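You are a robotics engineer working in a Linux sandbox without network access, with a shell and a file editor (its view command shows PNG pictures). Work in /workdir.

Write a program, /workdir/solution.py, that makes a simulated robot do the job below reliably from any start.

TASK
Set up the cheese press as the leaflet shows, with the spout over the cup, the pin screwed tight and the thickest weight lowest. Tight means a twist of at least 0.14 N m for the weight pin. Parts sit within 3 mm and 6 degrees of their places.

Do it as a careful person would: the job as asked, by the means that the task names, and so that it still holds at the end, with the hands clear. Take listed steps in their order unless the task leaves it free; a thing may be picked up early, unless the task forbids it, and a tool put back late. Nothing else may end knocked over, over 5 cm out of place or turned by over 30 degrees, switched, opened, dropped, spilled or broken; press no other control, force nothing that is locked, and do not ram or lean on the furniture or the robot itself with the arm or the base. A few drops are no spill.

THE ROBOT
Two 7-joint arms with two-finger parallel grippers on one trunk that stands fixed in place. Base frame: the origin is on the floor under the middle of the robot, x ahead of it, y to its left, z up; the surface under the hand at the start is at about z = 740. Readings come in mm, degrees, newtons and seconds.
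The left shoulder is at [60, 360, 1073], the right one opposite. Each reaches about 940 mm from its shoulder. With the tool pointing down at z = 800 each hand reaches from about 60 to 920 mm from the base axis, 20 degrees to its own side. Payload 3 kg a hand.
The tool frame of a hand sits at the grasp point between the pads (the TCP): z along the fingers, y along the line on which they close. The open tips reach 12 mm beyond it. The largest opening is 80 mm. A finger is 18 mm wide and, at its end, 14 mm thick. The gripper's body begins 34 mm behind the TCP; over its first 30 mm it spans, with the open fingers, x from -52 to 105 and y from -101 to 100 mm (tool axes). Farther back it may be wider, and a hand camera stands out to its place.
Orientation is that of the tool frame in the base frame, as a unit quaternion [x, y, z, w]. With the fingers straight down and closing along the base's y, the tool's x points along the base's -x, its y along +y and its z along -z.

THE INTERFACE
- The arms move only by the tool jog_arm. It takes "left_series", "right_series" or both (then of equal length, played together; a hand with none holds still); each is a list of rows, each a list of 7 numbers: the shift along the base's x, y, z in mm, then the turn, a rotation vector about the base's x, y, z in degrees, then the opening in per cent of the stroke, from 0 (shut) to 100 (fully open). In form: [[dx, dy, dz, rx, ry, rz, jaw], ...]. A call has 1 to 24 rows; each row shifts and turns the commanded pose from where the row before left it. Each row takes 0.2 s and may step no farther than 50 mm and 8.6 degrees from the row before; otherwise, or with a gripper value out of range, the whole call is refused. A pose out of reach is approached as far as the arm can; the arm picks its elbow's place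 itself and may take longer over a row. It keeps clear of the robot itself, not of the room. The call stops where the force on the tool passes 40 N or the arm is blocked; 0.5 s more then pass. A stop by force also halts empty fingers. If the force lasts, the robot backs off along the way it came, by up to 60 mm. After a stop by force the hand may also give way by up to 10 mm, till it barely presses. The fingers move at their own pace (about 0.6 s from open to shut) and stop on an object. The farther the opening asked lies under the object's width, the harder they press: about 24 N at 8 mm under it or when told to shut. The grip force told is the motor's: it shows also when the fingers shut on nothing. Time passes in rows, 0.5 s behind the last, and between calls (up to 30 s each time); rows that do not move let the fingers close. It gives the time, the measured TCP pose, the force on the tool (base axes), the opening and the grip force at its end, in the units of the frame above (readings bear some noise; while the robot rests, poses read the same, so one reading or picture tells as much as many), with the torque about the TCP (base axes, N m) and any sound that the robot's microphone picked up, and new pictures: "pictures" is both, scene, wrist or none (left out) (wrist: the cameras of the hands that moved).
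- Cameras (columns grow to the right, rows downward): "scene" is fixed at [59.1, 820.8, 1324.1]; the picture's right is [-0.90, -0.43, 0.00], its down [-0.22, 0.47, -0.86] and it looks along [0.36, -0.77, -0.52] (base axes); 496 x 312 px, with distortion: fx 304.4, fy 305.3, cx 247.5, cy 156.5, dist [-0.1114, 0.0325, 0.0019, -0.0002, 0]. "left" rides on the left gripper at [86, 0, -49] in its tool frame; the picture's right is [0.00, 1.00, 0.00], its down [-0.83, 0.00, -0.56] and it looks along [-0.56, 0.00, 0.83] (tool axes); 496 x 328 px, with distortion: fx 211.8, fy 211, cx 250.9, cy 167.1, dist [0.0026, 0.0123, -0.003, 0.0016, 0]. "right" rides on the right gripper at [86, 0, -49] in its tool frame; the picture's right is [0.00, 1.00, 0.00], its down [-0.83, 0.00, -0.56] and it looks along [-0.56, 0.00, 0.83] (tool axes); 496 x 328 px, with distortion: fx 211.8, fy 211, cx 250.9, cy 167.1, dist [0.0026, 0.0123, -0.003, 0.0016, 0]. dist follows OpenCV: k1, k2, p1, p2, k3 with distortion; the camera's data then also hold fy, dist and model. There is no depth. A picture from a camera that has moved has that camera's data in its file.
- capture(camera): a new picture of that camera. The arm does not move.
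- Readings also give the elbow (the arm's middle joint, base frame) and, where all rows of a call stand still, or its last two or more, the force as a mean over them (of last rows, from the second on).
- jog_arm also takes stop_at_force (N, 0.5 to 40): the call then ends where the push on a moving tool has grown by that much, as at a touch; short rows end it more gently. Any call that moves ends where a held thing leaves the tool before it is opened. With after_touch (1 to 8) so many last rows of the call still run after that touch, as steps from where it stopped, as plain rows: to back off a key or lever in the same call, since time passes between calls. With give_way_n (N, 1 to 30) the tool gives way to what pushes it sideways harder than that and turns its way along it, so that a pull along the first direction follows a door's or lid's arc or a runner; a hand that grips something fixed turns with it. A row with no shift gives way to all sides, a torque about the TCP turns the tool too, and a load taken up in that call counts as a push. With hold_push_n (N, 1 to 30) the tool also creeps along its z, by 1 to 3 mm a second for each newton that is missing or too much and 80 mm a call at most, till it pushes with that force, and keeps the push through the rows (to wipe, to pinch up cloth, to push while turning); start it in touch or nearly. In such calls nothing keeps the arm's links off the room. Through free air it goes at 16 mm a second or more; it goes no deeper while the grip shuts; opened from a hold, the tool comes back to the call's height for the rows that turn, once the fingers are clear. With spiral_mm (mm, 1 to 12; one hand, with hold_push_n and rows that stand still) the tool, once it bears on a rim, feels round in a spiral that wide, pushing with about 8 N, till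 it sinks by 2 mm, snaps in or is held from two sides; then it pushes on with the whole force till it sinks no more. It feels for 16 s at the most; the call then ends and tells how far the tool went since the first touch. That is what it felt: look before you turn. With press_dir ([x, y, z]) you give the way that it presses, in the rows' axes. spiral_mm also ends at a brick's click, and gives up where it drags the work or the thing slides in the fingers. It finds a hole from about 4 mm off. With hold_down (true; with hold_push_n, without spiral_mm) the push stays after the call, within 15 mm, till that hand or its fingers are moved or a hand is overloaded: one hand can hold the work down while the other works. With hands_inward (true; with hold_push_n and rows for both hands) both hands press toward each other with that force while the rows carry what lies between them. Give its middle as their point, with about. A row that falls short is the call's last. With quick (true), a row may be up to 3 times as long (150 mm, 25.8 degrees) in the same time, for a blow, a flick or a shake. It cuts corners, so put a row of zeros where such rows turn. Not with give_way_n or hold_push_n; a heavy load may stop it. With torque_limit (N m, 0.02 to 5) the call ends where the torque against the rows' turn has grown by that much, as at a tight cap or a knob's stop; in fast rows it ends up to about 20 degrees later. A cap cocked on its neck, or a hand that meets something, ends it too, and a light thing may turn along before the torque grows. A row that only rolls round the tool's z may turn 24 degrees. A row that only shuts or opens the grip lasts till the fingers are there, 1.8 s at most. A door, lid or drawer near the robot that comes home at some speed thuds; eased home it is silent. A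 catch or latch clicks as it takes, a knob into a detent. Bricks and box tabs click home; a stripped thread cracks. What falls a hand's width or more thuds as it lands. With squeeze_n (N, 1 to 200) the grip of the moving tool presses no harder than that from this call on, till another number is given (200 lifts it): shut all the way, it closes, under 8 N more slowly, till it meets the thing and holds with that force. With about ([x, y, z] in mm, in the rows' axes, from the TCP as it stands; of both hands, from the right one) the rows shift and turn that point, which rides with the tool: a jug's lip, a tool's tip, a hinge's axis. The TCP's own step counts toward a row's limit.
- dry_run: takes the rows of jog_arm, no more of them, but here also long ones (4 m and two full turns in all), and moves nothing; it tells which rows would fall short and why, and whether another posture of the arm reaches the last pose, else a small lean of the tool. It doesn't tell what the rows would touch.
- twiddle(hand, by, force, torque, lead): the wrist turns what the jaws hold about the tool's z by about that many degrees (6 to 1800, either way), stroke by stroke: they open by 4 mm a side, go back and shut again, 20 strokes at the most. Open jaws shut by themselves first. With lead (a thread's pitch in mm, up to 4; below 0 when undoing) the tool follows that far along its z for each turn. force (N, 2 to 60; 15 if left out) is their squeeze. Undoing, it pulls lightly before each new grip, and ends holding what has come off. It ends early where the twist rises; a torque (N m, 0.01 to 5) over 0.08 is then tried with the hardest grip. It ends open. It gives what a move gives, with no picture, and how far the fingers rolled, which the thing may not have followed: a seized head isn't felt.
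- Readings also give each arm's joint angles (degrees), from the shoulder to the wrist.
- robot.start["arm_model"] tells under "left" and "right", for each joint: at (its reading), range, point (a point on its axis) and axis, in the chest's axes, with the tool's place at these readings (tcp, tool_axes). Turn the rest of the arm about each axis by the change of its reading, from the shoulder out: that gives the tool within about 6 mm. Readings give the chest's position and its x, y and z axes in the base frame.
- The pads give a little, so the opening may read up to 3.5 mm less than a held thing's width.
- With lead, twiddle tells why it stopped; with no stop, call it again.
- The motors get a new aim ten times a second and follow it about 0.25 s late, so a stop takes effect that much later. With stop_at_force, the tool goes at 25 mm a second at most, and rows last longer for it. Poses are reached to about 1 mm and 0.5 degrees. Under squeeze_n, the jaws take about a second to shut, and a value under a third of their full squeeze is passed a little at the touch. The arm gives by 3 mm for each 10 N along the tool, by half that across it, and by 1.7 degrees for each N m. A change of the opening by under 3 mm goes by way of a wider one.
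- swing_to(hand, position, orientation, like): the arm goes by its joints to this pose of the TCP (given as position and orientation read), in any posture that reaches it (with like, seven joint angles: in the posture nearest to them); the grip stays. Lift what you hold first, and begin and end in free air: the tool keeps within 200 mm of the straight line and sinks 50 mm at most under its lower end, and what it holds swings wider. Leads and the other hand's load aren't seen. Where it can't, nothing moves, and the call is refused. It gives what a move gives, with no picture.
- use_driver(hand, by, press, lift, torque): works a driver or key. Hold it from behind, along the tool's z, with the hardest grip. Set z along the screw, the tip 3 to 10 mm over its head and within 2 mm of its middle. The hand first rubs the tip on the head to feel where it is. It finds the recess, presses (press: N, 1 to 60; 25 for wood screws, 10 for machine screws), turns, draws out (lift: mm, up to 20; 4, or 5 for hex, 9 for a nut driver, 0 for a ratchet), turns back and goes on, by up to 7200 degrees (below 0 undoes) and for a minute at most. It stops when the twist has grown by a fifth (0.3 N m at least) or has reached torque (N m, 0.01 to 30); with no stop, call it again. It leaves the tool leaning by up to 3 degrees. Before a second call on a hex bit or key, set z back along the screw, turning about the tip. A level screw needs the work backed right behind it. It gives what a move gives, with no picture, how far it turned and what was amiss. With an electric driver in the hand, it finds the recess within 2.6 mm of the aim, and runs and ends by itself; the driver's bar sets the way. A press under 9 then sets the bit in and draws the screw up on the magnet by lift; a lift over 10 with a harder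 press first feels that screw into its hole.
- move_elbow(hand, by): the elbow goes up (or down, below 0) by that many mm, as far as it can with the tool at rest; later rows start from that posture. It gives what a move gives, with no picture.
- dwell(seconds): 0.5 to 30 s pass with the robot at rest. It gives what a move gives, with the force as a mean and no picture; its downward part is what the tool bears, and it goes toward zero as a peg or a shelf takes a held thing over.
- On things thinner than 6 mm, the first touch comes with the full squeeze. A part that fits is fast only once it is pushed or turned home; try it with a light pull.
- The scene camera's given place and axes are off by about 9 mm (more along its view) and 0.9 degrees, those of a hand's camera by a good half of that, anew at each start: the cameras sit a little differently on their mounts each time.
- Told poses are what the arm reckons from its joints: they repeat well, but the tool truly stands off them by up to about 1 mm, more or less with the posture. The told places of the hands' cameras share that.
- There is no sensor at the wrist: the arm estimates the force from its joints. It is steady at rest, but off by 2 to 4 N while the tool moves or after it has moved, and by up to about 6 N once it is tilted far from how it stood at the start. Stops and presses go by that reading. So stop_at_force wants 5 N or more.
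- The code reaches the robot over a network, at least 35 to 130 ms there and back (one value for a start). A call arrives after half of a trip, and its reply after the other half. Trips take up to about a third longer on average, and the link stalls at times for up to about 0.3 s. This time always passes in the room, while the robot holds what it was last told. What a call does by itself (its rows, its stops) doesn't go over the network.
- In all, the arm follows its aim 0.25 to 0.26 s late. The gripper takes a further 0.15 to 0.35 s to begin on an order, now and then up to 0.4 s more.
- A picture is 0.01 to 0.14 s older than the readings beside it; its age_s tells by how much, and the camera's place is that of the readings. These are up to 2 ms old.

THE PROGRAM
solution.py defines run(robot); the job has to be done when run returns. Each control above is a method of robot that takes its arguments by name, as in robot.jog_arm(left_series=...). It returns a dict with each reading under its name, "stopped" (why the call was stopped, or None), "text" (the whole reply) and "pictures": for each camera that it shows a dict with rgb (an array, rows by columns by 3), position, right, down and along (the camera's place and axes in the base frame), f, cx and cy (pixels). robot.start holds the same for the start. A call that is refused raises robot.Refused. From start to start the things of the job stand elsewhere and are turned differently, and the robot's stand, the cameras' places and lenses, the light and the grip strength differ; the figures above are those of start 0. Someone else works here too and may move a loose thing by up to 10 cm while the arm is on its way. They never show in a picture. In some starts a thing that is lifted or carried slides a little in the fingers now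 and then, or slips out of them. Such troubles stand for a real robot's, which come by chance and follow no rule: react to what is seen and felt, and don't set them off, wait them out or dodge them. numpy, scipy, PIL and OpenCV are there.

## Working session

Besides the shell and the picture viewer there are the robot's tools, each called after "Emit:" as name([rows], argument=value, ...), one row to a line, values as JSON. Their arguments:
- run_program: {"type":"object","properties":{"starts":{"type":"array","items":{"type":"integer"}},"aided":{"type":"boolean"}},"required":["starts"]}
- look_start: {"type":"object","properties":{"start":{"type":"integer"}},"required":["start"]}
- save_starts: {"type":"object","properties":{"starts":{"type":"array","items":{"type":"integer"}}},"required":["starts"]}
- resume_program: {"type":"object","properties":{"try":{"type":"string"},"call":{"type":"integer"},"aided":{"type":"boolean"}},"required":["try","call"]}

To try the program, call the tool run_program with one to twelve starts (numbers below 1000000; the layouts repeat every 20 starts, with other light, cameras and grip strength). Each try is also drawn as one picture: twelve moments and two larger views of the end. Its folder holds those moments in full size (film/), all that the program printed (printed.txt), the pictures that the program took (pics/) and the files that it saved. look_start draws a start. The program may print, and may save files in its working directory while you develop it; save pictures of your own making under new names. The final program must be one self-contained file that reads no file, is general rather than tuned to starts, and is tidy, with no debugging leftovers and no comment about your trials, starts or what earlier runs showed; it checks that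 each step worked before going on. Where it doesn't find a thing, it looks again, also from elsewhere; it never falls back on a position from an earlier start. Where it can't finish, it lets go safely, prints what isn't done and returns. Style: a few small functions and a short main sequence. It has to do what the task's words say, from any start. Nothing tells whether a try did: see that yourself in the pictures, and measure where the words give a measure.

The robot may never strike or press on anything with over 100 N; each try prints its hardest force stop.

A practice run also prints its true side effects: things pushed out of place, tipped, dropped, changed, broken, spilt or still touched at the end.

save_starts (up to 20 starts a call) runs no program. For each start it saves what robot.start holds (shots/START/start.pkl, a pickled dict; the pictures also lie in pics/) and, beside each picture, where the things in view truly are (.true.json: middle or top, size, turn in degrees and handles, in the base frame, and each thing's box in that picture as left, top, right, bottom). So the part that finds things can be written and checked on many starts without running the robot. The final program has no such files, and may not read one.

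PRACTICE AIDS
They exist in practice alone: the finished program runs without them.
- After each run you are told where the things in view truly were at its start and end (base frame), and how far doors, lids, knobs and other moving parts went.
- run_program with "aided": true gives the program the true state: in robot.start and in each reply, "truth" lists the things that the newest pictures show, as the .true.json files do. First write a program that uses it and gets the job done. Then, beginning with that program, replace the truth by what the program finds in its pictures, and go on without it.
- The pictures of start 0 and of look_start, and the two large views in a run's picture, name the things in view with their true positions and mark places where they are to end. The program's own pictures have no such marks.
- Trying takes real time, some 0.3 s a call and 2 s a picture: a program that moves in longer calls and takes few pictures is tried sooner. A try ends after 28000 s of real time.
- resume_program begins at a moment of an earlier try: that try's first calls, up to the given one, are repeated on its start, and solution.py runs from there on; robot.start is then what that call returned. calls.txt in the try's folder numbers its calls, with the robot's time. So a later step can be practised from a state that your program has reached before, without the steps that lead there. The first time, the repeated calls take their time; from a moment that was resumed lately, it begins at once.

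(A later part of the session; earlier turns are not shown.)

```bash
cd /workdir && ls && ls dev && cat dev/build.sh && wc -l src/*.py && cat dev/hooks.py
```

```text
__pycache__
dev
pics
runs
shots
solution.py
src
start0
survey.py
survey.txt
survey2.py
base0.py
base1.py
build.sh
clean_v1.py
collect.py
drops.py
ed.py
end.py
hooks.py
lg.sh
lib.py
m1.py
m2.py
m3.py
meas.py
old_arm.py
replay.py
sheet.py
shots.py
st.py
t1.py
t10.py
t11.py
t12.py
t13.py
t14.py
t15.py
t16.py
t17.py
t18.py
t19.py
t2.py
t20.py
t21.py
t22.py
t23.py
t24.py
t25.py
t26.py
t27.py
t28.py
t29.py
t3.py
t4.py
t5.py
t6.py
t7.py
t8.py
t9.py
t_ik.py
t_plan.py
tight_test.py
truthkit.py
tune.py
#!/bin/sh
# usage: build.sh [extra files]
cd /workdir && cat src/[a-z]_*.py "$@" > solution.py && python3 -m py_compile solution.py && wc -l solution.py
  167 src/a_geometry.py
  115 src/b_parts.py
  302 src/c_vision.py
  195 src/d_arm.py
  121 src/e_plan.py
  219 src/f_bench.py
  268 src/g_job.py
 1387 total


# ---------------------------------------------------------------- dev hooks
import pickle,time,os
np.set_printoptions(precision=1,suppress=True,linewidth=200)
NAMES={'base':'press base','tray':'drip tray','mould':'filled cheese mould','follower':'mould follower','pusher':'pusher block','plate':'press plate','pin':'weight pin','cup':'whey cup','post':'guide post','thick weight':'thick weight','medium weight':'medium weight','thin weight':'thin weight','board':'parts board','leaflet':'leaflet'}
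class D: t0=time.time(); calls=0; truth=None; log=None; shots=[]; bench=None; simt=0; spent=0
def log(*a):
    if D.log is None: D.log=open('log.txt','w')
    print(f'[{D.calls} {D.simt:.0f}s {time.time()-D.t0:.0f}r]',*a,file=D.log,flush=True)
def show(p): return 'None' if p is None else f"{p[:3,3]} h{heading(p):.1f} t{tilt(p):.1f}"
def vs_truth(t):
    c=[x for x in D.truth or [] if x['name']==NAMES.get(t.name)]
    if not c or t.pose is None: return ''
    m=moved(t.pose,t.shape.middle[None])[0]; x=min(c,key=lambda x:length((m-x['centre'])[:2]))
    return f"err={m-x['centre']} tilt {x['tilt']}"+(f" yaw {wrapped(heading(t.pose)-90-x['yaw'],t.period):.1f}" if t.period else '')
class Spy:
    def __init__(s,r): s._r=r; s.start=r.start; s.Refused=r.Refused
    def __getattr__(s,name):
        f=getattr(s._r,name)
        def g(**k):
            t=time.time(); r=f(**k); D.spent+=time.time()-t; D.calls+=1; D.simt=r.get('time',D.simt)
            if name=='capture':
                tr=r.get('truth'); D.truth=tr['things'] if isinstance(tr,dict) else tr; D.pic=r['pictures'][k['camera']]
            side=k.get('hand') or ('left' if 'left_series' in k else 'right')
            if name!='capture' and (r.get('stopped') or name!='jog_arm' or 'spiral_mm' in k or 'torque_limit' in k or 'sound' in r['text'].lower()):
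                log('  ',name,{a:b for a,b in k.items() if 'series' not in a},'STOP',r.get('stopped'),r[side+'_position'],'F',r[side+'_force'],'T',r[side+'_torque'],'gap',r[side+'_finger_gap'],' | '.join(l for l in r['text'].split('\n') if not l.startswith(('left_','right_','time','chest')))[:400])
            D.last=r
            return r
        return g
def wrap(owner,name,after,before=None):
    f=owner[name] if isinstance(owner,dict) else getattr(owner,name)
    def g(*a,**k):
        b=before(*a,**k) if before else None
        r=f(*a,**k); after(r,b,*a,**k); return r
    if isinstance(owner,dict): owner[name]=g
    else: setattr(owner,name,g)
def state(b): return dict(things=[(t.pose,t.sure) for t in b.kit.things],press=[b.kit.things.index(t) for t in b.press],mounts=[a.mount for a in b.arms],openings=[a.opening for a in b.arms])
def _look(v,g0,arm):
    b=D.bench; D.shots.append(dict(call=D.calls,side=arm.side,pose=arm.pose,gap=arm.gap,pic=D.pic,truth=D.truth,state=state(b),load=b.kit.things.index(arm.load) if arm.load else None,grasp0=g0))
    if arm.load:
        d=arm.grasp@inverse(g0); v.mask_fingers(); sh=agreement(arm.load,arm.load.pose,[v]); v.mask(arm.load.shape.faces,arm.load.pose)
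        log(f'  #{len(D.shots)-1} inhand',arm.load.name,'d',d[:3,3],rotvec(d),'%.2f %d'%sh,vs_truth(arm.load))
wrap(Arm,'look',_look,lambda arm:arm.grasp)
wrap(Bench,'confirm',lambda r,p,b,t,vs:log(f'  #{len(D.shots)-1} confirm',t.name,r,show(t.pose),'d',(t.pose-p)[:3,3],'%.2f %d'%agreement(t,t.pose,vs[-1:],b.others(t)),vs_truth(t)),lambda b,t,vs:t.pose)
wrap(Bench,'search',lambda r,p,b,t,vs,*a,**k:log('  search',t.name,len(vs),r,show(t.pose),'%.2f %d'%agreement(t,t.pose,vs,b.others(t)) if r else '',vs_truth(t)))
wrap(Bench,'calibrate',lambda r,p,b,arm:log('calibrated',arm.side,len(r),arm.mount[:3,3],rotvec(arm.mount).round(2).tolist(),show(b.kit.base.pose)))
wrap(Bench,'approach',lambda r,p,b,arm,t,aim,h:r or log('  approach again'))
wrap(Arm,'take',lambda r,p,arm,part:log('  took',part.name,arm.gap))
wrap(Arm,'insert',lambda r,p,arm,goal,*e:log('  inserted',r,'off',(arm.pose-goal)[:3,3],'F',D.last[arm.side+'_force']))
wrap(globals(),'plan',lambda r,p,b,s:log(' plan',s.part.name,'direct' if r[0] is s else 'VIA '+show(r[0].goal()),r[1].side,'pitch %.0f'%tilt(r[2]@DOWN)))
def _placed(r,p,b,arm,s):
    off=inverse(s.support.pose@s.seat)@s.part.pose; log(' placed',s.part.name,show(off),s.met())
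wrap(globals(),'place',_placed)
def _persist(b,s):
    log('STEP',s.part.name,f'(robot calls took {D.spent:.0f}r)'); pickle.dump(dict(state(b),start={k:v for k,v in b.robot.start.items() if k!='pictures'}),open(f'state_{D.calls}.pkl','wb'))
wrap(globals(),'persist',lambda *a:None,_persist)
_print=print
def print(*a,**k):
    _print(*a,**k)
    if 'file' not in k: log('PRINT',*a)
_init=Bench.__init__
def _bench(self,robot): D.bench=self; _init(self,robot)
Bench.__init__=_bench
_run=run
RESUME=None
def run(robot):
    spy=Spy(robot)
    if RESUME:
        st=pickle.load(open(RESUME,'rb')); spy.start={**st['start'],**robot.start}; D.calls=int(RESUME.split('_')[-1][:-4])
        L=leaflet_steps; globals()['leaflet_steps']=lambda kit:[s for s in L(kit) if kit.things.index(s.part) not in st['press']]
        def survey(b):
            for t,(p,s) in zip(b.kit.things,st['things']): t.pose,t.sure=p,s
            b.press=[b.kit.things[i] for i in st['press']]
            for a,m,o in zip(b.arms,st['mounts'],st['openings']): a.mount,a.opening=m,o
        Bench.survey=survey
    try: _run(spy)
    finally:
        log('END',f'(robot calls took {D.spent:.0f}r)'); pickle.dump(D.shots,open('shots.pkl','wb'))
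```

```bash
cd /workdir && cat src/a_*.py src/b_*.py
```

```text
"""Sets up the cheese press in the order of its leaflet.

Lengths are in mm and angles in degrees; a pose is a 4 x 4 matrix. The wrist cameras find the
parts by matching their shapes to edges. Grips and paths are chosen against the same shapes.
"""
import copy
import functools
import typing

import cv2
import numpy as np
from scipy.spatial.transform import Rotation

DOWN = np.diag([-1., 1., -1., 1.])      # the tool with its fingers straight down
TABLE = 740.
AREA = (190, 1000, -760, 700)           # where on the table things may stand


class Trouble(Exception):
    """A step went wrong."""


# ---------------------------------------------------------------- geometry

def shift(x=0., y=0., z=0.):
    pose = np.eye(4)
    pose[:3, 3] = x, y, z
    return pose


def turn(x=0., y=0., z=0.):
    pose = np.eye(4)
    pose[:3, :3] = Rotation.from_rotvec([x, y, z], degrees=True).as_matrix()
    return pose


def nudge(step):
    """The pose for three shifts and a rotation vector."""
    return shift(*step[:3]) @ turn(*step[3:])


def rotvec(pose):
    return Rotation.from_matrix(pose[..., :3, :3]).as_rotvec(degrees=True)


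inverse = np.linalg.inv


def length(vectors):
    return np.linalg.norm(vectors, axis=-1)


def unit(vectors):
    return vectors / (length(vectors)[..., None] + 1e-9)


def moved(pose, points):
    """Points (..., n, 3) carried by poses (..., 4, 4)."""
    return points @ np.swapaxes(pose[..., :3, :3], -1, -2) + pose[..., None, :3, 3]


def apart(pose, other):
    return length((pose - other)[..., :3, 3])


def angle_between(pose, other):
    return length(rotvec(pose @ inverse(other)))


def raised(poses, heights):
    return poses + np.multiply.outer(heights, shift(z=1) - np.eye(4))


def wrapped(angle, period=360.):
    return (angle + period / 2) % period - period / 2


def heading(pose):
    """The turn about the vertical, told by the pose's y axis."""
    return np.degrees(np.arctan2(-pose[..., 0, 1], pose[..., 1, 1]))


def tilt(pose):
    return np.degrees(np.arccos(np.clip(pose[..., 2, 2], -1, 1)))


def levelled(pose):
    return shift(*pose[:3, 3]) @ turn(z=heading(pose))


def revolved(*profile, x=0., y=0.):
    """The faces swept by a line of (radius, height) points, given from the foot up the outside."""
    radius, z = np.array(profile, float).T[:, :, None]
    angles = np.linspace(0, 2 * np.pi, 4 * int(4.5 + radius.max() / 8) + 1)
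    grid = np.stack([x + radius * np.cos(angles), y + radius * np.sin(angles), z + 0 * angles], -1)
    return np.stack([grid[:-1, :-1], grid[:-1, 1:], grid[1:, 1:], grid[1:, :-1]], 2).reshape(-1, 4, 3)


def solid(low, high):
    """The faces between a bottom and a top, each of four corners counterclockwise."""
    sides = [[low[i - 1], low[i], high[i], high[i - 1]] for i in range(4)]
    return np.array([low[::-1], high, *sides], float)


def rectangle(x0, x1, y0, y1, z):
    return [(x0, y0, z), (x1, y0, z), (x1, y1, z), (x0, y1, z)]


def block(x0, x1, y0, y1, z0, z1):
    return solid(rectangle(x0, x1, y0, y1, z0), rectangle(x0, x1, y0, y1, z1))


def copies(faces, *angles):
    return np.vstack([moved(turn(z=angle), faces) for angle in angles])


def thinned(points, step):
    """About one of the points for each cube of that size."""
    return points[np.unique(np.round(points / step), axis=0, return_index=True)[1]]


class Shape:
    """Flat faces, with points all over them and short pieces of their edges."""

    def __init__(self, *solids):
        self.faces = faces = np.vstack(solids)
        self.normals = unit(np.cross(faces[:, 2] - faces[:, 0], faces[:, 3] - faces[:, 1]))
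        sides, points = {}, []
        for face, normal in zip(faces, self.normals):
            ends = np.roll(face, -1, 0)
            for a, b in zip(face, ends):
                if length(a - b) > .01:
                    sides.setdefault(tuple(np.round(a + b + .001, 1)), [a, b]).append(normal)
            across, along = (length(ends - face).reshape(2, 2).max(0) / 2.5).astype(int) + 2
            points.append(np.linspace(np.linspace(face[0], face[1], across),
                                      np.linspace(face[3], face[2], across), along).reshape(-1, 3))
        self.skin = np.vstack(points)
        self.sparse = thinned(self.skin, 5)
        pieces = []
        for a, b, *normals in sides.values():
            count = int(length(b - a) / 4) + 1
            sharp = len(normals) == 1 or normals[0] @ normals[1] < .85
            pieces += [[a + (i + .5) / count * (b - a), (b - a) / count, normals[0], normals[-1], [sharp] * 3]
                       for i in range(count)]
        self.pieces = np.array(pieces)
        self.middle = (self.skin.min(0) + self.skin.max(0)) / 2
        self.radius = length(self.skin - self.middle).max()
        self.width = np.ptp(self.skin[:, :2], axis=0).min()

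    def hides(self, eye, points):
        """Which of the points lie behind the shape, seen from the eye."""
        front = np.einsum('fi,fi->f', self.normals, eye - self.faces[:, 0]) > 0
        corners, normals, rays = self.faces[front] - eye, self.normals[front], points - eye
        hit = rays @ normals.T < np.einsum('fi,fi->f', normals, corners[:, 0]) - .6
        for i in range(4):
            hit &= rays @ np.cross(corners[:, i - 1], corners[:, i]).T <= 1e-6
        return hit.any(1)

    def outline(self, eye):
        """The middles and spans of the edge pieces that show from the eye."""
        middles, spans = self.pieces[:, 0], self.pieces[:, 1]
        facing = (np.einsum('eki,ei->ek', self.pieces[:, 2:4], eye - middles) > 0).sum(1)
        shown = np.flatnonzero((facing == 1) | (facing == 2) & (self.pieces[:, 4, 0] > 0))
        shown = shown[~self.hides(eye, middles[shown])]
        return middles[shown], spans[shown]


# ---------------------------------------------------------------- the things on the table

SOCKETS = [(x, y) for x in (45, -45) for y in (75, -75)]
CUP_RING = -103.5
BOARD = 8.


class Thing:
    """A thing with its shape (origin in the middle of its foot) and, once it is found, its pose.

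    period: the turn about its own axis after which it looks the same, 0 if it is round.
    pinch: the radius and the height at which the fingers take it, its width there and their opening.
    """

    def __init__(self, name, shape, colour='plain', period=0, pinch=None, topples=False):
        self.name, self.shape, self.colour, self.period = name, shape, colour, period
        self.pinch, self.topples = pinch, topples
        self.pose = None
        self.sure = False       # whether it is known to be at that pose
        self.origins = []       # the poses from which it was taken up


def base():
    shape = Shape(block(-68, 68, -95, 95, 28, 50), block(-65, 65, -92, 92, 0, 28),
                  revolved((65.2, 50), (65.2, 54), (61.3, 54), (61.3, 50)),
                  *[revolved((11.8, 50.7), (8, 50.7), x=x, y=y) for x, y in SOCKETS],
                  block(-136.5, -68, -33, 33, 0, 3.5),
                  revolved((27, 3.5), (27, 7), (24.4, 7), (24.4, 3.5), x=CUP_RING))
    return Thing('base', shape, 'wood', period=360)


def leaflet():
    return Thing('leaflet', Shape(solid(rectangle(0, 193, -210, 210, 0), rectangle(135, 137, -210, 210, 265))),
                 period=360)


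def board():
    return Thing('board', Shape(block(-170, 170, -165, 165, 0, BOARD)), period=360)


def tray():
    shape = Shape(revolved((0, 0), (58.5, 0), (60, 19), (57.8, 19), (56.5, 3.5), (0, 3.5)),
                  block(-93, -59, -7, 7, 3.7, 6), block(-96, -59, 7, 9.5, 3.7, 15), block(-96, -59, -9.5, -7, 3.7, 15),
                  copies(block(50.5, 56, -2, 2, 3.5, 10), 45, 135, 225, 315))
    return Thing('tray', shape, period=360, pinch=(58.8, 17, 2.5, 12))


def plate():
    shape = Shape(block(-64, 64, -95, 95, 0, 14), revolved((12, 14), (12, 33), (3.5, 33), (3.5, 46), (0, 46)),
                  *[revolved((12, 14), (7.3, 13.5), x=x, y=y) for x, y in SOCKETS])
    return Thing('plate', shape, period=180, pinch=(0, 28, 24, 42))


def round_part(name, colour, profile, pinch, topples=False):
    return Thing(name, Shape(revolved(*profile)), colour, pinch=pinch, topples=topples)


def weight(name, colour, height):
    profile = [(13, 0), (29, 0), (29, height), (13.3, height), (13, 0)]
    return round_part(name + ' weight', colour, profile, (0, height + 2, 58, 80))


class Kit:
    """All the things of the job."""

    def __init__(self):
        self.base, self.leaflet, self.tray, self.plate = base(), leaflet(), tray(), plate()
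        self.boards = [board(), board()]
        self.holders = [Thing('holder', Shape(revolved((11, 0), (11, 20), (7.3, 20)))) for _ in SOCKETS]
        self.rest = Thing('rest', Shape(*[block(35, 142, y - 3, y + 3, BOARD, 16) for y in (3, -106)]))
        self.cup = round_part('cup', 'plain', [(0, 0), (23.2, 0), (26.7, 42), (25.4, 42), (22, 1.5), (0, 1.5)],
                              (0, 33, 52, 72), topples=True)
        self.posts = [round_part('post', 'wood', [(0, 0), (6.85, 0), (6.85, 165.5), (4, 172), (0, 172)],
                                 (0, 157, 14, 32), topples=True) for _ in SOCKETS]
        self.mould = round_part('mould', 'plain', [(0, 0), (45.5, 0), (46, 80), (43.3, 80), (43.3, 53.5), (0, 53.5)],
                                (44.6, 73, 4, 20), topples=True)
        self.follower = round_part('follower', 'green', [(0, 0), (41.3, 0), (42, 10), (11.5, 10), (11.3, 34), (0, 34)],
                                   (0, 26, 23, 40))
        self.pusher = round_part('pusher', 'wood', [(0, 25), (12, 25), (12, 0), (23, 0), (23, 38.5), (21.2, 40), (0, 40)],
                                 (0, 32, 46, 64), topples=True)
        self.pin = round_part('pin', 'plain', [(0, 8), (5, 0), (12, 0), (12, 52), (9.2, 58), (0, 58)],
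                              (0, 42, 24, 42), topples=True)
        self.weights = [weight('thick', 'red', 30), weight('medium', 'blue', 18), weight('thin', 'yellow', 12)]
        self.things = [self.base, self.leaflet, *self.boards, self.plate, self.mould, self.tray, self.follower,
                       *self.weights, *self.posts, *self.holders, self.pusher, self.cup, self.pin, self.rest]

    def unseen(self):
        """The things that have still to be found; the posts' holders and the plate's rest come with their parts."""
        return [thing for thing in self.things if not thing.sure and thing not in [*self.holders, self.rest]]

    def known(self, *but):
        return [thing for thing in self.things if thing.pose is not None and thing not in but]


def fingers(gap):
    """The faces of both fingers in the tool frame."""
    inner = gap / 2
    shank = solid(rectangle(-10, 10, inner + 10, inner + 28, -34), rectangle(-9, 9, inner + 1, inner + 17, -9))
    return copies(np.vstack([block(-9, 9, inner, inner + 14, -9, 12), shank]), 0, 180)


@functools.cache
def finger_points(opening):
    return thinned(Shape(fingers(opening)).skin, 3)


def hand_points():
    """Points on the hand behind the fingers: body, side block, camera, its stalk, the wrist and its lug."""
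    shape = Shape(block(-22, 22, -102, 102, -64, -34), block(-30, 30, -103, 103, -110, -64),
                  block(-52, -22, -16, 16, -83, -45), block(78, 111, -14, 14, -84, -50),
                  block(30, 80, -5, 5, -100, -72), revolved((44, -160), (44, -110)),
                  block(-38, 38, -90, -20, -150, -110))
    return np.vstack([thinned(shape.skin, 9), shape.pieces[:, 0]])
```

```bash
cd /workdir && cat src/c_*.py
```

```text
# ---------------------------------------------------------------- seeing

FOUND = .45             # the share of an outline that has to lie on edges
HUES = {'red': (-18, 12), 'wood': (17, 41), 'yellow': (41, 64), 'green': (95, 170), 'blue': (200, 240)}


class View:
    """A picture of a wrist camera, straightened, with its gradients and colours."""

    def __init__(self, arm, picture):
        self.arm, self.tool, self.gap = arm, arm.pose, arm.gap
        self.told = shift(*picture['position'])
        self.told[:3, :3] = np.transpose([picture['right'], picture['down'], picture['along']])
        self.lens = np.array([[picture['f'], 0, picture['cx']], [0, picture['fy'], picture['cy']], [0, 0, 1]])
        self.size = picture['rgb'].shape[1::-1]
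        distortion = np.array(picture['dist'])
        maps = cv2.initUndistortRectifyMap(self.lens, distortion, None, self.lens, self.size, cv2.CV_32FC1)
        self.image = cv2.remap(picture['rgb'].astype('f4'), *maps, cv2.INTER_CUBIC, borderMode=cv2.BORDER_REPLICATE)
        smooth = cv2.GaussianBlur(self.image, (0, 0), .6)
        self.du, self.dv = cv2.Scharr(smooth, -1, 1, 0, scale=1 / 32), cv2.Scharr(smooth, -1, 0, 1, scale=1 / 32)
        self.grain = np.percentile(np.sqrt((self.du ** 2 + self.dv ** 2).sum(2)), 35) + .2
        self.mask_fingers()

    def mask_fingers(self):
        self.frame = np.pad(np.ones((self.size[1] - 8, self.size[0] - 8), 'u1'), 4)
        self.open = self.frame.copy()
        self.mask(fingers(self.gap), self.tool)

    def from_tool(self):
        """The same picture in the tool frame, where a load stands still from one picture to the next."""
        view = copy.copy(self)
        view.told, view.open = inverse(self.tool) @ self.told, self.frame
        return view

    def without(self, things):
        """The same picture without the edges of these things."""
        view, free = copy.copy(self), np.ones_like(self.open)
        for thing in things:
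            middles, spans = self.outline(thing, thing.pose)
            ends = self.project(np.stack([middles - spans / 2, middles + spans / 2], 1), thing.pose)
            cv2.polylines(free, list(np.round(ends).astype('i4')), False, 0, 2)
        view.open = self.open & free
        return view

    def mask(self, faces, pose):
        """Takes what these faces cover out of the picture's open part."""
        free = np.ones_like(self.open)
        for face in self.project(faces, pose):
            cv2.fillConvexPoly(free, np.round(face).astype('i4'), 0)
        self.open &= cv2.erode(free, np.ones((7, 7)))

    @property
    def pose(self):
        return self.told @ self.arm.mount

    def project(self, points, pose=np.eye(4)):
        """The pixels of points that are given in the frame of that pose."""
        local = moved(inverse(self.pose) @ pose, points) @ self.lens.T
        return local[..., :2] / np.maximum(local[..., 2:], 1)

    def cells(self, pixels):
        """Row and column for each pixel; those outside the picture land on its border."""
        index = np.clip(pixels + .5, 0, np.array(self.size) - 1).astype('i4')
        return index[..., 1], index[..., 0]

    def coloured(self, colour):
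        """Where the picture has this colour."""
        grey = np.median(self.image / (self.image.mean(2, keepdims=True) + 1), (0, 1))
        balanced = cv2.blur(self.image, (3, 3)) / grey.astype('f4')
        hue, saturation, _ = cv2.split(cv2.cvtColor(balanced, cv2.COLOR_RGB2HSV))
        if colour == 'plain':
            return saturation < .3
        low, high = HUES[colour]
        return (saturation > .22) & ((hue - low) % 360 < high - low)

    def edge_field(self, blur):
        """The way that edges run near each pixel, as a complex number of twice their angle."""
        squares = ((self.dv - 1j * self.du) ** 2).sum(2)
        squares /= np.abs(squares) + (3 * self.grain) ** 2
        real, imaginary, weight = (cv2.GaussianBlur(part, (0, 0), blur)
                                   for part in (squares.real, squares.imag, np.abs(squares)))
        return (real + 1j * imaginary) / (weight + .3 / blur)

    def outline(self, thing, pose, others=()):
        """The edge pieces of a thing that this picture should show."""
        eye = self.pose[None, :3, 3]
        middles, spans = thing.shape.outline(moved(inverse(pose), eye)[0])
        shown = self.open[self.cells(self.project(middles, pose))] > 0
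        for other in others:
            back = inverse(other.pose)
            shown[shown] = ~other.shape.hides(moved(back, eye)[0], moved(back @ pose, middles[shown]))
        return middles[shown], spans[shown]

    def edges_near(self, middles, spans, pose, reach):
        """For edge pieces: the nearest edges in the picture, their normals, their length, and whether there are any."""
        pixels = self.project(middles, pose)
        along = self.project(middles + spans, pose) - pixels
        normal = unit(along)[:, ::-1] * [1, -1]
        offsets = np.arange(-reach - .5, reach + .51, .5)
        spots = pixels[:, None] + offsets[:, None] * normal[:, None]
        du, dv = (sum(cv2.remap(part, (spots + side * unit(along)[:, None]).astype('f4'), None, cv2.INTER_CUBIC)
                      for side in (-1.2, 0, 1.2)) / 3 for part in (self.du, self.dv))
        u, v = normal.T[:, :, None, None]
        across, lengthwise = length(u * du + v * dv), length(v * du - u * dv)
        before, here, after = across[:, :-2], across[:, 1:-1], across[:, 2:]
        peaks = (here >= before) & (here > after) & (here > 1.8 * self.grain) & (here > 1.7 * lengthwise[:, 1:-1])
        worth = peaks * np.sqrt(here) * np.exp(-(offsets[1:-1] / reach) ** 2)
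        exact = offsets[1:-1] + .25 * np.clip((after - before) / (2 * here - before - after + 1e-6), -1, 1)
        offset = (worth * exact).sum(1) / (worth.sum(1) + 1e-9)
        return pixels + offset[:, None] * normal, normal, length(along), peaks.any(1)


def pull(thing, pose, views, slack, others, pivot, reaches, calibrate=False):
    """Moves the pose (and, to calibrate, the camera on its mount) till the outline lies on the pictures' edges.

    slack says how far the pose may be off, along and about the pivot's axes; reaches, how many pixels
    away edges are sought in each round.
    """
    arm, mount = views[0].arm, views[0].arm.mount
    stiffness = 1 / np.array([*slack, 5, 5, 8, .5, .5, .5][:12 if calibrate else 6]) ** 2
    state = np.zeros(len(stiffness))
    limits = [max(2, round(.35 * thing.shape.width * view.lens[0, 0] / length(view.pose[:3, 3] - middle(thing, pose))))
              for view in views]        # a search as wide as the thing would end on its highlights

    def posed(state):
        if calibrate:
            arm.mount = mount @ nudge(state[6:])
        return pivot @ nudge(state[:6]) @ inverse(pivot) @ pose

    def misses(state):
        trial = posed(state)
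        return np.concatenate([((view.project(middles, trial) - pixels) * normals).sum(1)
                               for view, middles, pixels, normals, *_ in found])

    for number, reach in enumerate(reaches):
        now = posed(state)
        if number % 3 == 0:
            outlines = [(view, *view.outline(thing, now, others)) for view in views]
        found = [(view, middles, *view.edges_near(middles, spans, now, min(reach, limit)))
                 for (view, middles, spans), limit in zip(outlines, limits) if len(middles)]
        if not found:
            break
        weights = np.concatenate([sizes * there / np.sqrt(sizes.sum()) for *_, sizes, there in found])
        weights *= 10 if calibrate else 3
        miss = misses(state)
        slopes = np.stack([misses(state + .01 * step) - miss for step in np.eye(len(state))], 1) / .01
        change = np.zeros(len(state))
        for scale in reach / np.array([.7, 1, 1.5, 2]):
            weighed = slopes.T * weights / (1 + ((miss + slopes @ change) / scale) ** 2) ** 2
            change = -np.linalg.solve(weighed @ slopes + np.diag(stiffness), weighed @ miss + stiffness * state)
        state += change
    return posed(state)


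def agreement(thing, pose, views, others=()):
    """The share of the outline that lies on edges in the pictures, and the outline's length in pixels."""
    matched, total = 0., 0.
    for view in views:
        middles, spans = view.outline(thing, pose, others)
        if len(middles):
            *_, sizes, there = view.edges_near(middles, spans, pose, 1)
            matched, total = matched + sizes @ there, total + sizes.sum()
    return matched / (total + 20), total


def fit(thing, pose, views, slack, others=(), pivot=None):
    """The pose that suits the pictures: one close by, unless one farther off is clearly better."""
    if pivot is None:
        pivot = pose @ shift(*thing.shape.middle)
    close, far = (pull(thing, pose, views, slack, others, pivot, reaches)
                  for reaches in ((2.5, 2, 1.5, 1.5), (8, 6, 4, 3, 2, 1.5, 1.5, 1.5)))
    share, size = agreement(thing, close, views, others)
    return far if agreement(thing, far, views, others)[0] > share + .015 + 12 / (size + 1) else close


def best_turn(thing, pose, views, others):
    """The pose turned about its own axis as suits the pictures; a fit misses that on a nearly round thing."""
    def merit(spin):
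        return agreement(thing, pose @ turn(z=spin), views, others)[0] + .025 * (spin == 0)

    return pose @ turn(z=max(range(-12, 13), key=merit))


def middle(thing, pose):
    return moved(pose, thing.shape.middle[None])[0]


def end_for_end(thing, pose):
    return pose @ turn(y=180) @ shift(z=-2 * thing.shape.middle[2])


def settle(thing, pose, views, others, slack=6):
    """Fits a thing that rests on something. A lean of a few degrees is taken only on good evidence."""
    spin = 6 if thing.period else .01
    if not thing.pinch and thing.name != 'base':
        return fit(thing, pose, views, [slack, slack, .1, .01, .01, spin], others)
    if thing.topples and 45 < tilt(pose) < 135:
        poses = [fit(thing, end, views, [slack, slack, *lean, 10], others, pivot=shift(*middle(thing, end)))
                 for lean in ((.5, 1, 1), (6, 8, 8)) for end in (pose, end_for_end(thing, pose))]
        shares = np.array([agreement(thing, pose, views, others)[0] for pose in poses])
        return poses[np.argmax(shares - [0, .02, .04, .06])]
    if thing.name == 'post':
        return fit(thing, levelled(pose), views, [slack, slack, .1, .4, .4, spin], others, pivot=pose)
    pose = fit(thing, pose, views, [slack, slack, slack / 2, 6, 6, spin], others)
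    if tilt(pose) < min(4, 170 / thing.shape.radius):
        pose = fit(thing, levelled(pose), views, [3, 3, 1.5, .2, .2, spin], others)
    return pose


def refit_grasp(part, grasp, views):
    """The pose in the tool frame of a part that may have slid or swung, and the pictures that still hold for it."""
    hand = Thing('fingers', Shape(fingers(views[-1].gap - 1)))
    hand.pose = np.eye(4)
    slack = 3, 1.5, 4, 1.5, part.shape.radius / 16, 3 if part.period or part.pinch[0] else .01
    if len(views) > 1:          # a wider search would end on the rim of the seat behind the part
        found = pull(part, grasp, views, slack, [hand], hand.pose, (1, 1))
    else:
        found = fit(part, grasp, views, slack, [hand], hand.pose)
    best = agreement(part, found, views[-1:], [hand])[0]
    for slide, swing in (0, 0), (7, 0), (-7, 0), (14, 0), (0, 10), (0, -10), (7, 20), (7, -20):
        if best < (FOUND if swing else .62 if len(views) > 1 else .8):
            pose = fit(part, turn(y=swing) @ grasp @ shift(z=-slide), views[-1:], slack, [hand], hand.pose)
            share = agreement(part, pose, views[-1:], [hand])[0]
            if share > best + (.16 if swing else .08):
                best, found, views = share, pose, views[-1:]
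    return (found, views) if best > FOUND else (grasp, [])


@functools.cache
def template(shape, direction):
    """A few edge pieces and face points of a shape as they show from afar in one direction."""
    toward = unit(np.array(direction))
    eye = shape.middle + 400 * toward
    middles, spans = shape.outline(eye)
    reached = np.cumsum(length(np.cross(spans, toward)))
    chosen = np.searchsorted(reached, (np.arange(36) + .5) / 36 * reached[-1])
    points = np.random.default_rng(0).permutation(shape.sparse)[:150]
    return np.stack([middles[chosen], spans[chosen], np.resize(points[~shape.hides(eye, points)], (36, 3))])


def likeness(thing, attitude, places, view, field, colour):
    """For a thing in one attitude at many places: how much of it is in view, and how well edges and colour match."""
    camera = inverse(view.pose)
    towards = np.round(2.6 * unit((view.pose[:3, 3] - places) @ attitude[:3, :3]))
    _, first, which = np.unique(towards @ [64, 8, 1], return_index=True, return_inverse=True)
    patterns = np.array([template(thing.shape, tuple(towards[i])) for i in first])
    middles, spans, points = (patterns @ (view.lens @ (camera @ attitude)[:3, :3]).T).astype('f4').swapaxes(0, 1)
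    origins = (moved(camera, places) @ view.lens.T).astype('f4')[:, None]
    middles, spans, points = middles[which] + origins, spans[which], points[which, :12] + origins
    pixels = middles[..., :2] / np.maximum(middles[..., 2:], 1)
    along = np.ascontiguousarray(spans[..., :2] - pixels * spans[..., 2:]).view('c8')[..., 0]
    cells = view.cells(pixels)
    shown = view.open[cells]
    match = (field[cells] * along.conj() / (along + 1e-9)).real * shown
    cells = view.cells(points[..., :2] / np.maximum(points[..., 2:], 1))
    return shown.mean(1), match.mean(1), view.open[cells].mean(1), (colour[cells] * view.open[cells]).mean(1)


def on_its_side(thing):
    return shift(z=thing.shape.skin[:, 0].max()) @ turn(y=90) @ shift(*-thing.shape.middle)


def attitudes(thing, step, lean):
    """The ways in which a thing may rest at a place, with its axis so far from upright."""
    spins = np.arange(0, 360, np.degrees(step / thing.shape.radius))
    if lean == 180:
        return [shift(z=2 * thing.shape.middle[2]) @ turn(y=180)]
    if lean == 90:
        return [turn(z=spin) @ on_its_side(thing) for spin in spins[spins < 180]]
    if lean:
        return [turn(z=spin) @ shift(z=thing.shape.width / 2) @ turn(y=lean) for spin in spins]
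    if not thing.pinch and thing.name != 'base':
        return [turn(z=spin) for spin in spins if abs(wrapped(spin)) < 25]
    return [turn(z=spin) for spin in spins if spin <= thing.period]


def guesses(thing, views, free_places, lean):
    """The likeliest poses of a thing, each with its score, from a grid over the free places."""
    step = np.clip(thing.shape.width / 8, 6, 20)
    places = free_places(step)
    choices = attitudes(thing, step, lean)
    sums = np.zeros((4, len(choices), len(places)), 'f4')
    for view in views:
        field, colour = view.edge_field(step / 4), view.coloured(thing.colour)
        near = cv2.dilate(view.open * colour, np.ones((2 * int(step),) * 2))
        for number, attitude in enumerate(choices):
            there = view.cells(view.project(places + middle(thing, attitude)))
            hopeful = (near[there] > 0) | (thing.shape.radius > 150)
            sums[::2, number, (view.open[there] > 0) & ~hopeful] += 1
            if hopeful.any():
                origins = places[hopeful] + attitude[:3, 3]
                sums[:, number, hopeful] += likeness(thing, attitude, origins, view, field, colour)
    scores = sums[1] / (sums[0] + .7) * sums[3] / (sums[2] + .1)
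    found = []
    for _ in range(5 + 7 * (thing.name == 'board')):
        number, place = np.unravel_index(scores.argmax(), scores.shape)
        found.append((shift(*places[place]) @ choices[number], scores[number, place]))
        alike = np.array([length(rotvec(choice @ choices[number].T)) < 25 for choice in choices])
        scores[np.ix_(alike, length(places - places[place]) < 25)] = -1
    return found
```

```bash
cd /workdir && cat src/d_*.py src/e_*.py
```

```text
# ---------------------------------------------------------------- the arms

HAND = hand_points()
WRIST = np.array([(x, y, -np.sqrt(52 ** 2 - x * x) if x < 15 else .35 * x - 55)
                  for x in range(-50, 200, 10) for y in range(-120, 121, 10)])


class Arm:
    """One arm: its readings, its reach, its moves and its camera."""

    def __init__(self, robot, side):
        self.robot, self.side = robot, side
        self.sign = 1 if side == 'left' else -1
        model = robot.start['arm_model'][side]
        chest = np.array(robot.start['chest position'])
        self.home, self.limits = np.array(model['at']), np.array(model['range'])
        self.pivots, self.axes = np.array(model['point']) + chest, unit(np.array(model['axis']))
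        self.home_tool = shift(*(model['tcp'] + chest))
        self.home_tool[:3, :3] = Rotation.from_matrix(np.transpose(model['tool_axes'])).as_matrix()
        self.shoulder = self.pivots[0]
        self.mount = np.eye(4)          # the camera's true place on its mount
        self.opening = 80.
        self.load = None                # the thing held
        self.grasp = None               # its pose in the tool frame
        self.grasp_views = []           # the pictures that show this pose
        self.read(robot.start)

    def read(self, reply):
        self.pose = shift(*reply[self.side + '_position'])
        self.pose[:3, :3] = Rotation.from_quat(reply[self.side + '_orientation']).as_matrix()
        self.gap = reply[self.side + '_finger_gap']
        if self.load:
            self.load.pose = self.pose @ self.grasp
        return reply

    def chain(self, joints):
        """The joints' places and axes and the tool's poses for rows of joint angles."""
        pose = np.tile(np.eye(4), (len(joints), 1, 1))
        pivots, axes = [], []
        for pivot, axis, angles in zip(self.pivots, self.axes, (joints - self.home).T):
            pivots.append(moved(pose, pivot[None])[:, 0])
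            axes.append(pose[:, :3, :3] @ axis)
            step = np.tile(np.eye(4), (len(joints), 1, 1))
            step[:, :3, :3] = Rotation.from_rotvec(angles[:, None] * axis, degrees=True).as_matrix()
            step[:, :3, 3] = pivot - step[:, :3, :3] @ pivot
            pose = pose @ step
        return np.stack(pivots, 1), np.stack(axes, 1), pose @ self.home_tool

    def bearing(self, poses):
        """The direction and distance from the shoulder, and the tool's roll from that direction."""
        offset = poses[..., :2, 3] - self.shoulder[:2]
        direction = np.degrees(np.arctan2(offset[..., 1], offset[..., 0]))
        return direction, length(offset), wrapped(heading(poses) - direction + 45 * self.sign) - 45 * self.sign

    def reach(self, poses):
        """For tool poses, with the elbow up: the joints' degrees to spare, below 0 if out of reach."""
        direction, _, roll = self.bearing(poses)
        joints = np.tile([0., 25, 0, 105, 0, 55, 0], (len(poses), 1))
        joints[:, 0], joints[:, 6] = -self.sign * direction, self.sign * roll
        free = [0, 1, 3, 4, 5, 6]
        for _ in range(25):
            pivots, axes, tool = self.chain(joints)
            miss = np.hstack([(poses - tool)[:, :3, 3] / 300, np.radians(rotvec(poses @ inverse(tool)))])
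            levers = np.cross(axes, tool[:, None, :3, 3] - pivots) / 300
            slopes = np.concatenate([levers, axes], 2)[:, free]
            step = np.linalg.solve(slopes @ slopes.swapaxes(1, 2) + 1e-3 * np.eye(6), slopes @ miss[..., None])
            joints[:, free] += np.clip(np.degrees(step[..., 0]), -15, 15)
        low = np.maximum(self.limits[:, 0] + 8, [-180, -90, -180, 36, -100, -12, -360])
        high = np.minimum(self.limits[:, 1] - [8, 8, 8, 2, 8, 8, 12], [180, 90, 180, 180, 100, 180, 360])
        return np.where(np.abs(miss).max(1) < .005, np.minimum(joints - low, high - joints).min(1), -1)

    def bulk(self, poses):
        """For tool poses: points on the hand behind the fingers, and under the wrist and the forearm."""
        inward = unit((self.shoulder - poses[:, :3, 3]) * [1, 1, 0])
        across = np.cross([0, 0, 1], inward)
        axis = poses[:, :3, 2]
        wrist = poses[:, :3, 3] - 207 * axis + 88 * unit(np.cross(axis, across))
        frames = np.stack([inward, across, np.cross(inward, across)], 1)
        return np.hstack([moved(poses, HAND), wrist[:, None] + WRIST @ frames])

    def jog(self, rows, **options):
        """Plays rows of shifts and turns; tells why they were stopped, if they were."""
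        rows = [[*map(float, row), self.opening / .8] for row in rows]
        for first in range(0, len(rows), 24):
            reply = self.read(self.robot.jog_arm(**{self.side + '_series': rows[first:first + 24]}, **options))
            if reply['stopped']:
                return reply['stopped']
        return None

    def follow(self, *poses, pace=40., **options):
        """Moves through poses at so many mm a row."""
        rows, last = [], self.pose
        for pose in poses:
            step = np.r_[(pose - last)[:3, 3], rotvec(pose @ inverse(last))]
            count = int(max(length(step[:3]) / pace, length(step[3:]) / 8)) + 1
            rows += [step / count] * count
            last = pose
        return self.jog(rows, **options)

    def set_opening(self, opening):
        self.opening = opening
        self.jog([np.zeros(6)])

    def expect_free(self, stopped):
        """Makes sure after a move that the load is still held and that nothing was in the way."""
        if self.load and self.gap < max(1.2, self.load.pinch[2] - 6):
            lost, self.load = self.load, None
            lost.sure = False
            raise Trouble('it slipped out of the fingers')
        if stopped:
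            raise Trouble('the arm was stopped: ' + stopped)

    def creep(self, goal):
        """Lines up with the goal and goes straight up or down to it, feeling for anything in the way."""
        height = (self.pose - goal)[2, 3]
        for left in np.linspace(height, 0, int(abs(height) / 60) + 2)[int(height < 0):]:
            if self.follow(raised(goal, left), pace=5, stop_at_force=7):
                self.expect_free(None)
                self.expect_free(self.follow(raised(goal, left), pace=5, stop_at_force=7))
        self.expect_free(None)

    def take(self, part):
        """Shuts the fingers on a part and lifts it a little."""
        self.set_opening(0)
        if not max(1.2, part.pinch[2] - 6) < self.gap < part.pinch[2] + 4:
            self.set_opening(part.pinch[3])
            part.sure = False
            raise Trouble('the fingers missed it')
        part.origins.append(part.pose)
        self.load, self.grasp, self.grasp_views = part, inverse(self.pose) @ part.pose, []
        self.expect_free(self.follow(raised(self.pose, 30), pace=6))

    def insert(self, goal, entry, leeway):
        """Lowers the load gently; tells whether the tool got so near to the goal, and else draws it out again."""
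        self.creep(raised(goal, entry + 4))
        stops, self.grasp_views = 0, []
        for height, pace in (max(entry - 5, -1.5), 1.3), (-1.5, 3), (-1.5, 1.3), (-1.5, 1.3):
            if stops < 2 and (self.pose - goal)[2, 3] > max(height, 2.5):
                stops += bool(self.follow(raised(goal, height), pace=pace, stop_at_force=6))
                self.expect_free(None)
        if (self.pose - goal)[2, 3] > leeway:
            self.creep(raised(goal, entry + 10))
            return False
        return True

    def let_go(self, slide):
        part, self.load = self.load, None
        part.pose = raised(part.pose, -slide)
        self.set_opening(part.pinch[3])
        self.creep(raised(self.pose, 70))

    def held_points(self):
        """Points on the fingers and the load, in the tool frame."""
        if not self.load:
            return finger_points(round(max(self.opening, self.gap)))
        return np.vstack([finger_points(round(self.gap)), moved(self.grasp, self.load.shape.sparse)])

    def back_off(self, heights):
        """Goes straight up till the hand is over the things round it."""
        rise = heights.headroom(self, self.pose[None], self.held_points())[0]
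        if rise > 0:
            self.follow(raised(self.pose, rise), pace=8)

    def look(self):
        """Takes a picture, and measures in it how the load sits in the fingers."""
        view = View(self, self.robot.capture(camera=self.side)['pictures'][self.side])
        if self.load:
            views = self.grasp_views[-2:] + [view.from_tool()]
            self.grasp, self.grasp_views = refit_grasp(self.load, self.grasp, views)
            self.load.pose = self.pose @ self.grasp
            view.mask(self.load.shape.faces, self.load.pose)
        return view

    def route(self, goal, bend=0.):
        """Poses from here to the goal round the shoulder, drawn in toward it by bend on the way."""
        ends = np.array([self.pose, goal])
        direction, distance, roll = self.bearing(ends)
        lean = [turn(z=-heading(end)) @ shift(*-end[:3, 3]) @ end for end in ends]
        change = rotvec(lean[1] @ inverse(lean[0]))
        count = int(max((apart(*ends) + 2 * abs(bend)) / 25, np.ptp(direction + roll) / 6, length(change) / 5)) + 2
        parts = np.linspace(0, 1, count)
        table = np.linspace(*np.transpose([direction, distance, roll, ends[:, 2, 3]]), count)
        return np.array([shift(*self.shoulder[:2], z) @ turn(z=angle) @ shift(radius - bend * np.sin(np.pi * part))
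                         @ turn(z=spin) @ turn(*part * change) @ lean[0]
                         for part, (angle, radius, spin, z) in zip(parts, table)])

    def vantage(self, point, roll, z, aside):
        """A tool pose at that height from which the camera sees the point, so far aside of its axis, or None."""
        direction = self.bearing(shift(*point))[0]
        tools = np.array([turn(z=direction - self.sign * roll) @ turn(y=lean) @ DOWN for lean in (15, 30, 0, 45, -15)])
        eyes, sights = tools[:, :3, :3] @ [86, 0, -49], tools[:, :3, :3] @ [-.53, aside, .85]
        tools[:, :3, 3] = point - eyes + sights * (z + eyes[:, 2:] - point[2]) / sights[:, 2:]
        return next(iter(tools[self.reach(tools) > 8]), None)


# ---------------------------------------------------------------- choosing grips and ways

MARGINS = (2, 4, 6, 9, 13, 20)
CRAMP = np.array([np.inf, 12, 5, 2.5, 1, .4, 0])        # the cost of keeping only so many of the margins
SPINS = np.arange(0, 360, 5)
TURNS = np.array([turn(z=spin) for spin in SPINS])
PITCHES = (0, 10, -10, 20, -20, 30, -30, 42, -42, 65, -65, 90, -90)
LOOK = 85.                                              # how far over its goal the hand takes its first look


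class Heights:
    """The height of some things over each square mm of the table, widened by each of the margins."""

    def __init__(self, things):
        top = np.full((1400, 1900), TABLE, 'f4')
        for thing in things:
            points = moved(thing.pose, thing.shape.skin)
            np.maximum.at(top.ravel(), self.cells(points), points[:, 2].astype('f4'))
        self.layers = []
        for width in range(1, MARGINS[-1] + 1):
            brush = cv2.MORPH_CROSS if width % 3 != 2 else cv2.MORPH_RECT
            top = cv2.dilate(top, cv2.getStructuringElement(brush, (3, 3)))
            if width in MARGINS:
                self.layers.append(top.ravel())

    @staticmethod
    def cells(points):
        return np.clip(points[..., :2] + [150.5, 950.5], 0, [1399, 1899]).astype(int) @ [1900, 1]

    def at(self, points, layer=0):
        return self.layers[layer][self.cells(points)]

    def rise(self, points, layers=slice(None)):
        """How far each set of points has to rise to be clear, for each margin."""
        cells = self.cells(points)
        return np.array([(layer[cells] - points[..., 2]).max(-1) for layer in self.layers[layers]])

    def headroom(self, arm, tools, held):
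        """How far tool poses have to rise for travel, with the points that are held in the tool frame."""
        points = np.hstack([arm.bulk(tools), moved(tools, held)])
        return np.maximum(self.rise(points, slice(-1, None))[0] + 16, TABLE + 95 - points[..., 2].min(1))


def grips(part, pitches=PITCHES):
    """Tool poses in a part's frame, in families that differ by a turn about its axis, the straightest first."""
    radius, height, width, _ = part.pinch
    for pitch in pitches:
        steep = abs(pitch) > 40
        back = -np.sign(pitch) * max(0, 16.5 - width / 2) if steep and not radius else 0
        tips = 12 * np.cos(np.radians(pitch)) + 9 * np.sin(np.radians(abs(pitch)))
        heights = np.arange(height, 20, -60) if abs(pitch) == 90 else [height + tips - 12]
        for z in heights if part.topples or not steep else ():
            for flip in (0, 180)[:1 + bool(radius)]:
                yield pitch, TURNS @ shift(0, radius, z) @ turn(z=flip) @ shift(back) @ turn(y=-pitch) @ DOWN


def strain(arm, part, pose, tools, heights):
    """How awkward it is to hold a part at a pose with each tool pose: inf if out of reach or blocked."""
    roll, across = arm.bearing(tools)[2], -arm.sign * tools[:, 1, 3]
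    cost = (tilt(tools @ DOWN) / 16) ** 2 + (roll / 110) ** 2 + (6 * tools[:, 2, 1]) ** 2 + 20 * (across > 260)
    cost[(across > 400) | (tools[:, 2, 2] > -.3)] = np.inf
    spare = arm.reach(tools)
    cost[spare < 0] = np.inf
    live = np.isfinite(cost)
    if live.any():
        tools, tips = tools[live], finger_points(part.pinch[3])
        body = (heights.rise(arm.bulk(tools)) < -2).sum(0)
        jaws = (heights.rise(moved(tools, tips)) < 1).sum(0)
        held = moved(inverse(tools) @ pose, part.shape.sparse[::3])
        held = np.hstack([held, np.broadcast_to(tips[::5], (len(tools), *tips[::5].shape))])
        spare = np.minimum(spare[live], arm.reach(raised(tools, np.maximum(heights.headroom(arm, tools, held), LOOK))))
        cost[live] += CRAMP[body] + CRAMP[jaws] / 2 + np.where(spare < 0, np.inf, 4 * np.exp(-spare / 8))
    return cost


def clear_of(part, family):
    """Which grips of a family keep the hand off the part itself."""
    rest = Thing(part.name, part.shape)
    rest.pose = shift(500, 0, TABLE + 200)
    tools = rest.pose @ family
    points = moved(tools, np.vstack([HAND, finger_points(part.pinch[3])]))
    by_spout = (part.name == 'tray') & (family[:, 0, 3] < -45)
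    return (Heights([rest]).rise(points, slice(1))[0] < 1) & ~by_spout


def best_grip(arms, part, start, goal, heights, pitches=PITCHES):
    """The cost, the arm and the grip that take a part best from one pose to another."""
    paired = (SPINS[:, None] - SPINS) % (part.period or 5) == 0
    end = end_for_end(part, np.eye(4)) if tilt(start) > 135 else np.eye(4)      # upside down, it is taken by its foot
    best = np.inf, None, None
    for pitch, family in grips(part, pitches):
        if tilt(start) < 45 and (pitch / 16) ** 2 > best[0]:
            break
        for arm in arms:
            taking = strain(arm, part, start, start @ end @ family, heights) + (arm.sign * start[1, 3] < 0)
            if np.isfinite(taking).any():
                giving = strain(arm, part, goal, goal @ end @ family, heights)
                costs = taking + np.where(paired, giving, np.inf).min(1)
                if costs.min() < best[0]:
                    costs[~clear_of(part, family)] = np.inf
                if costs.min() < best[0]:
                    best = costs.min(), arm, end @ family[costs.argmin()]
    return best


def best_way(arm, goal, heights):
    """Poses that take the hand and its load over the things to the goal."""
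    best, way, held = np.inf, None, arm.held_points()
    for bend in (0, 60, -60, 130, 220):
        poses = arm.route(goal, bend)
        least = poses[:, 2, 3] + np.maximum(heights.headroom(arm, poses, held), 0)
        steps = np.abs(np.subtract.outer(*[np.arange(len(poses))] * 2))
        poses[:, 2, 3] = (least - 15 * np.maximum(steps - 2, 0)).max(1)
        cost = poses[:, 2, 3].max() + abs(bend) / 2 + 1000 * (arm.reach(poses) < 0).sum()
        if cost < best:
            best, way = cost, poses
        if best < max(arm.pose[2, 3], goal[2, 3], way[0, 2, 3], way[-1, 2, 3]) + 30:
            break
    return way
```

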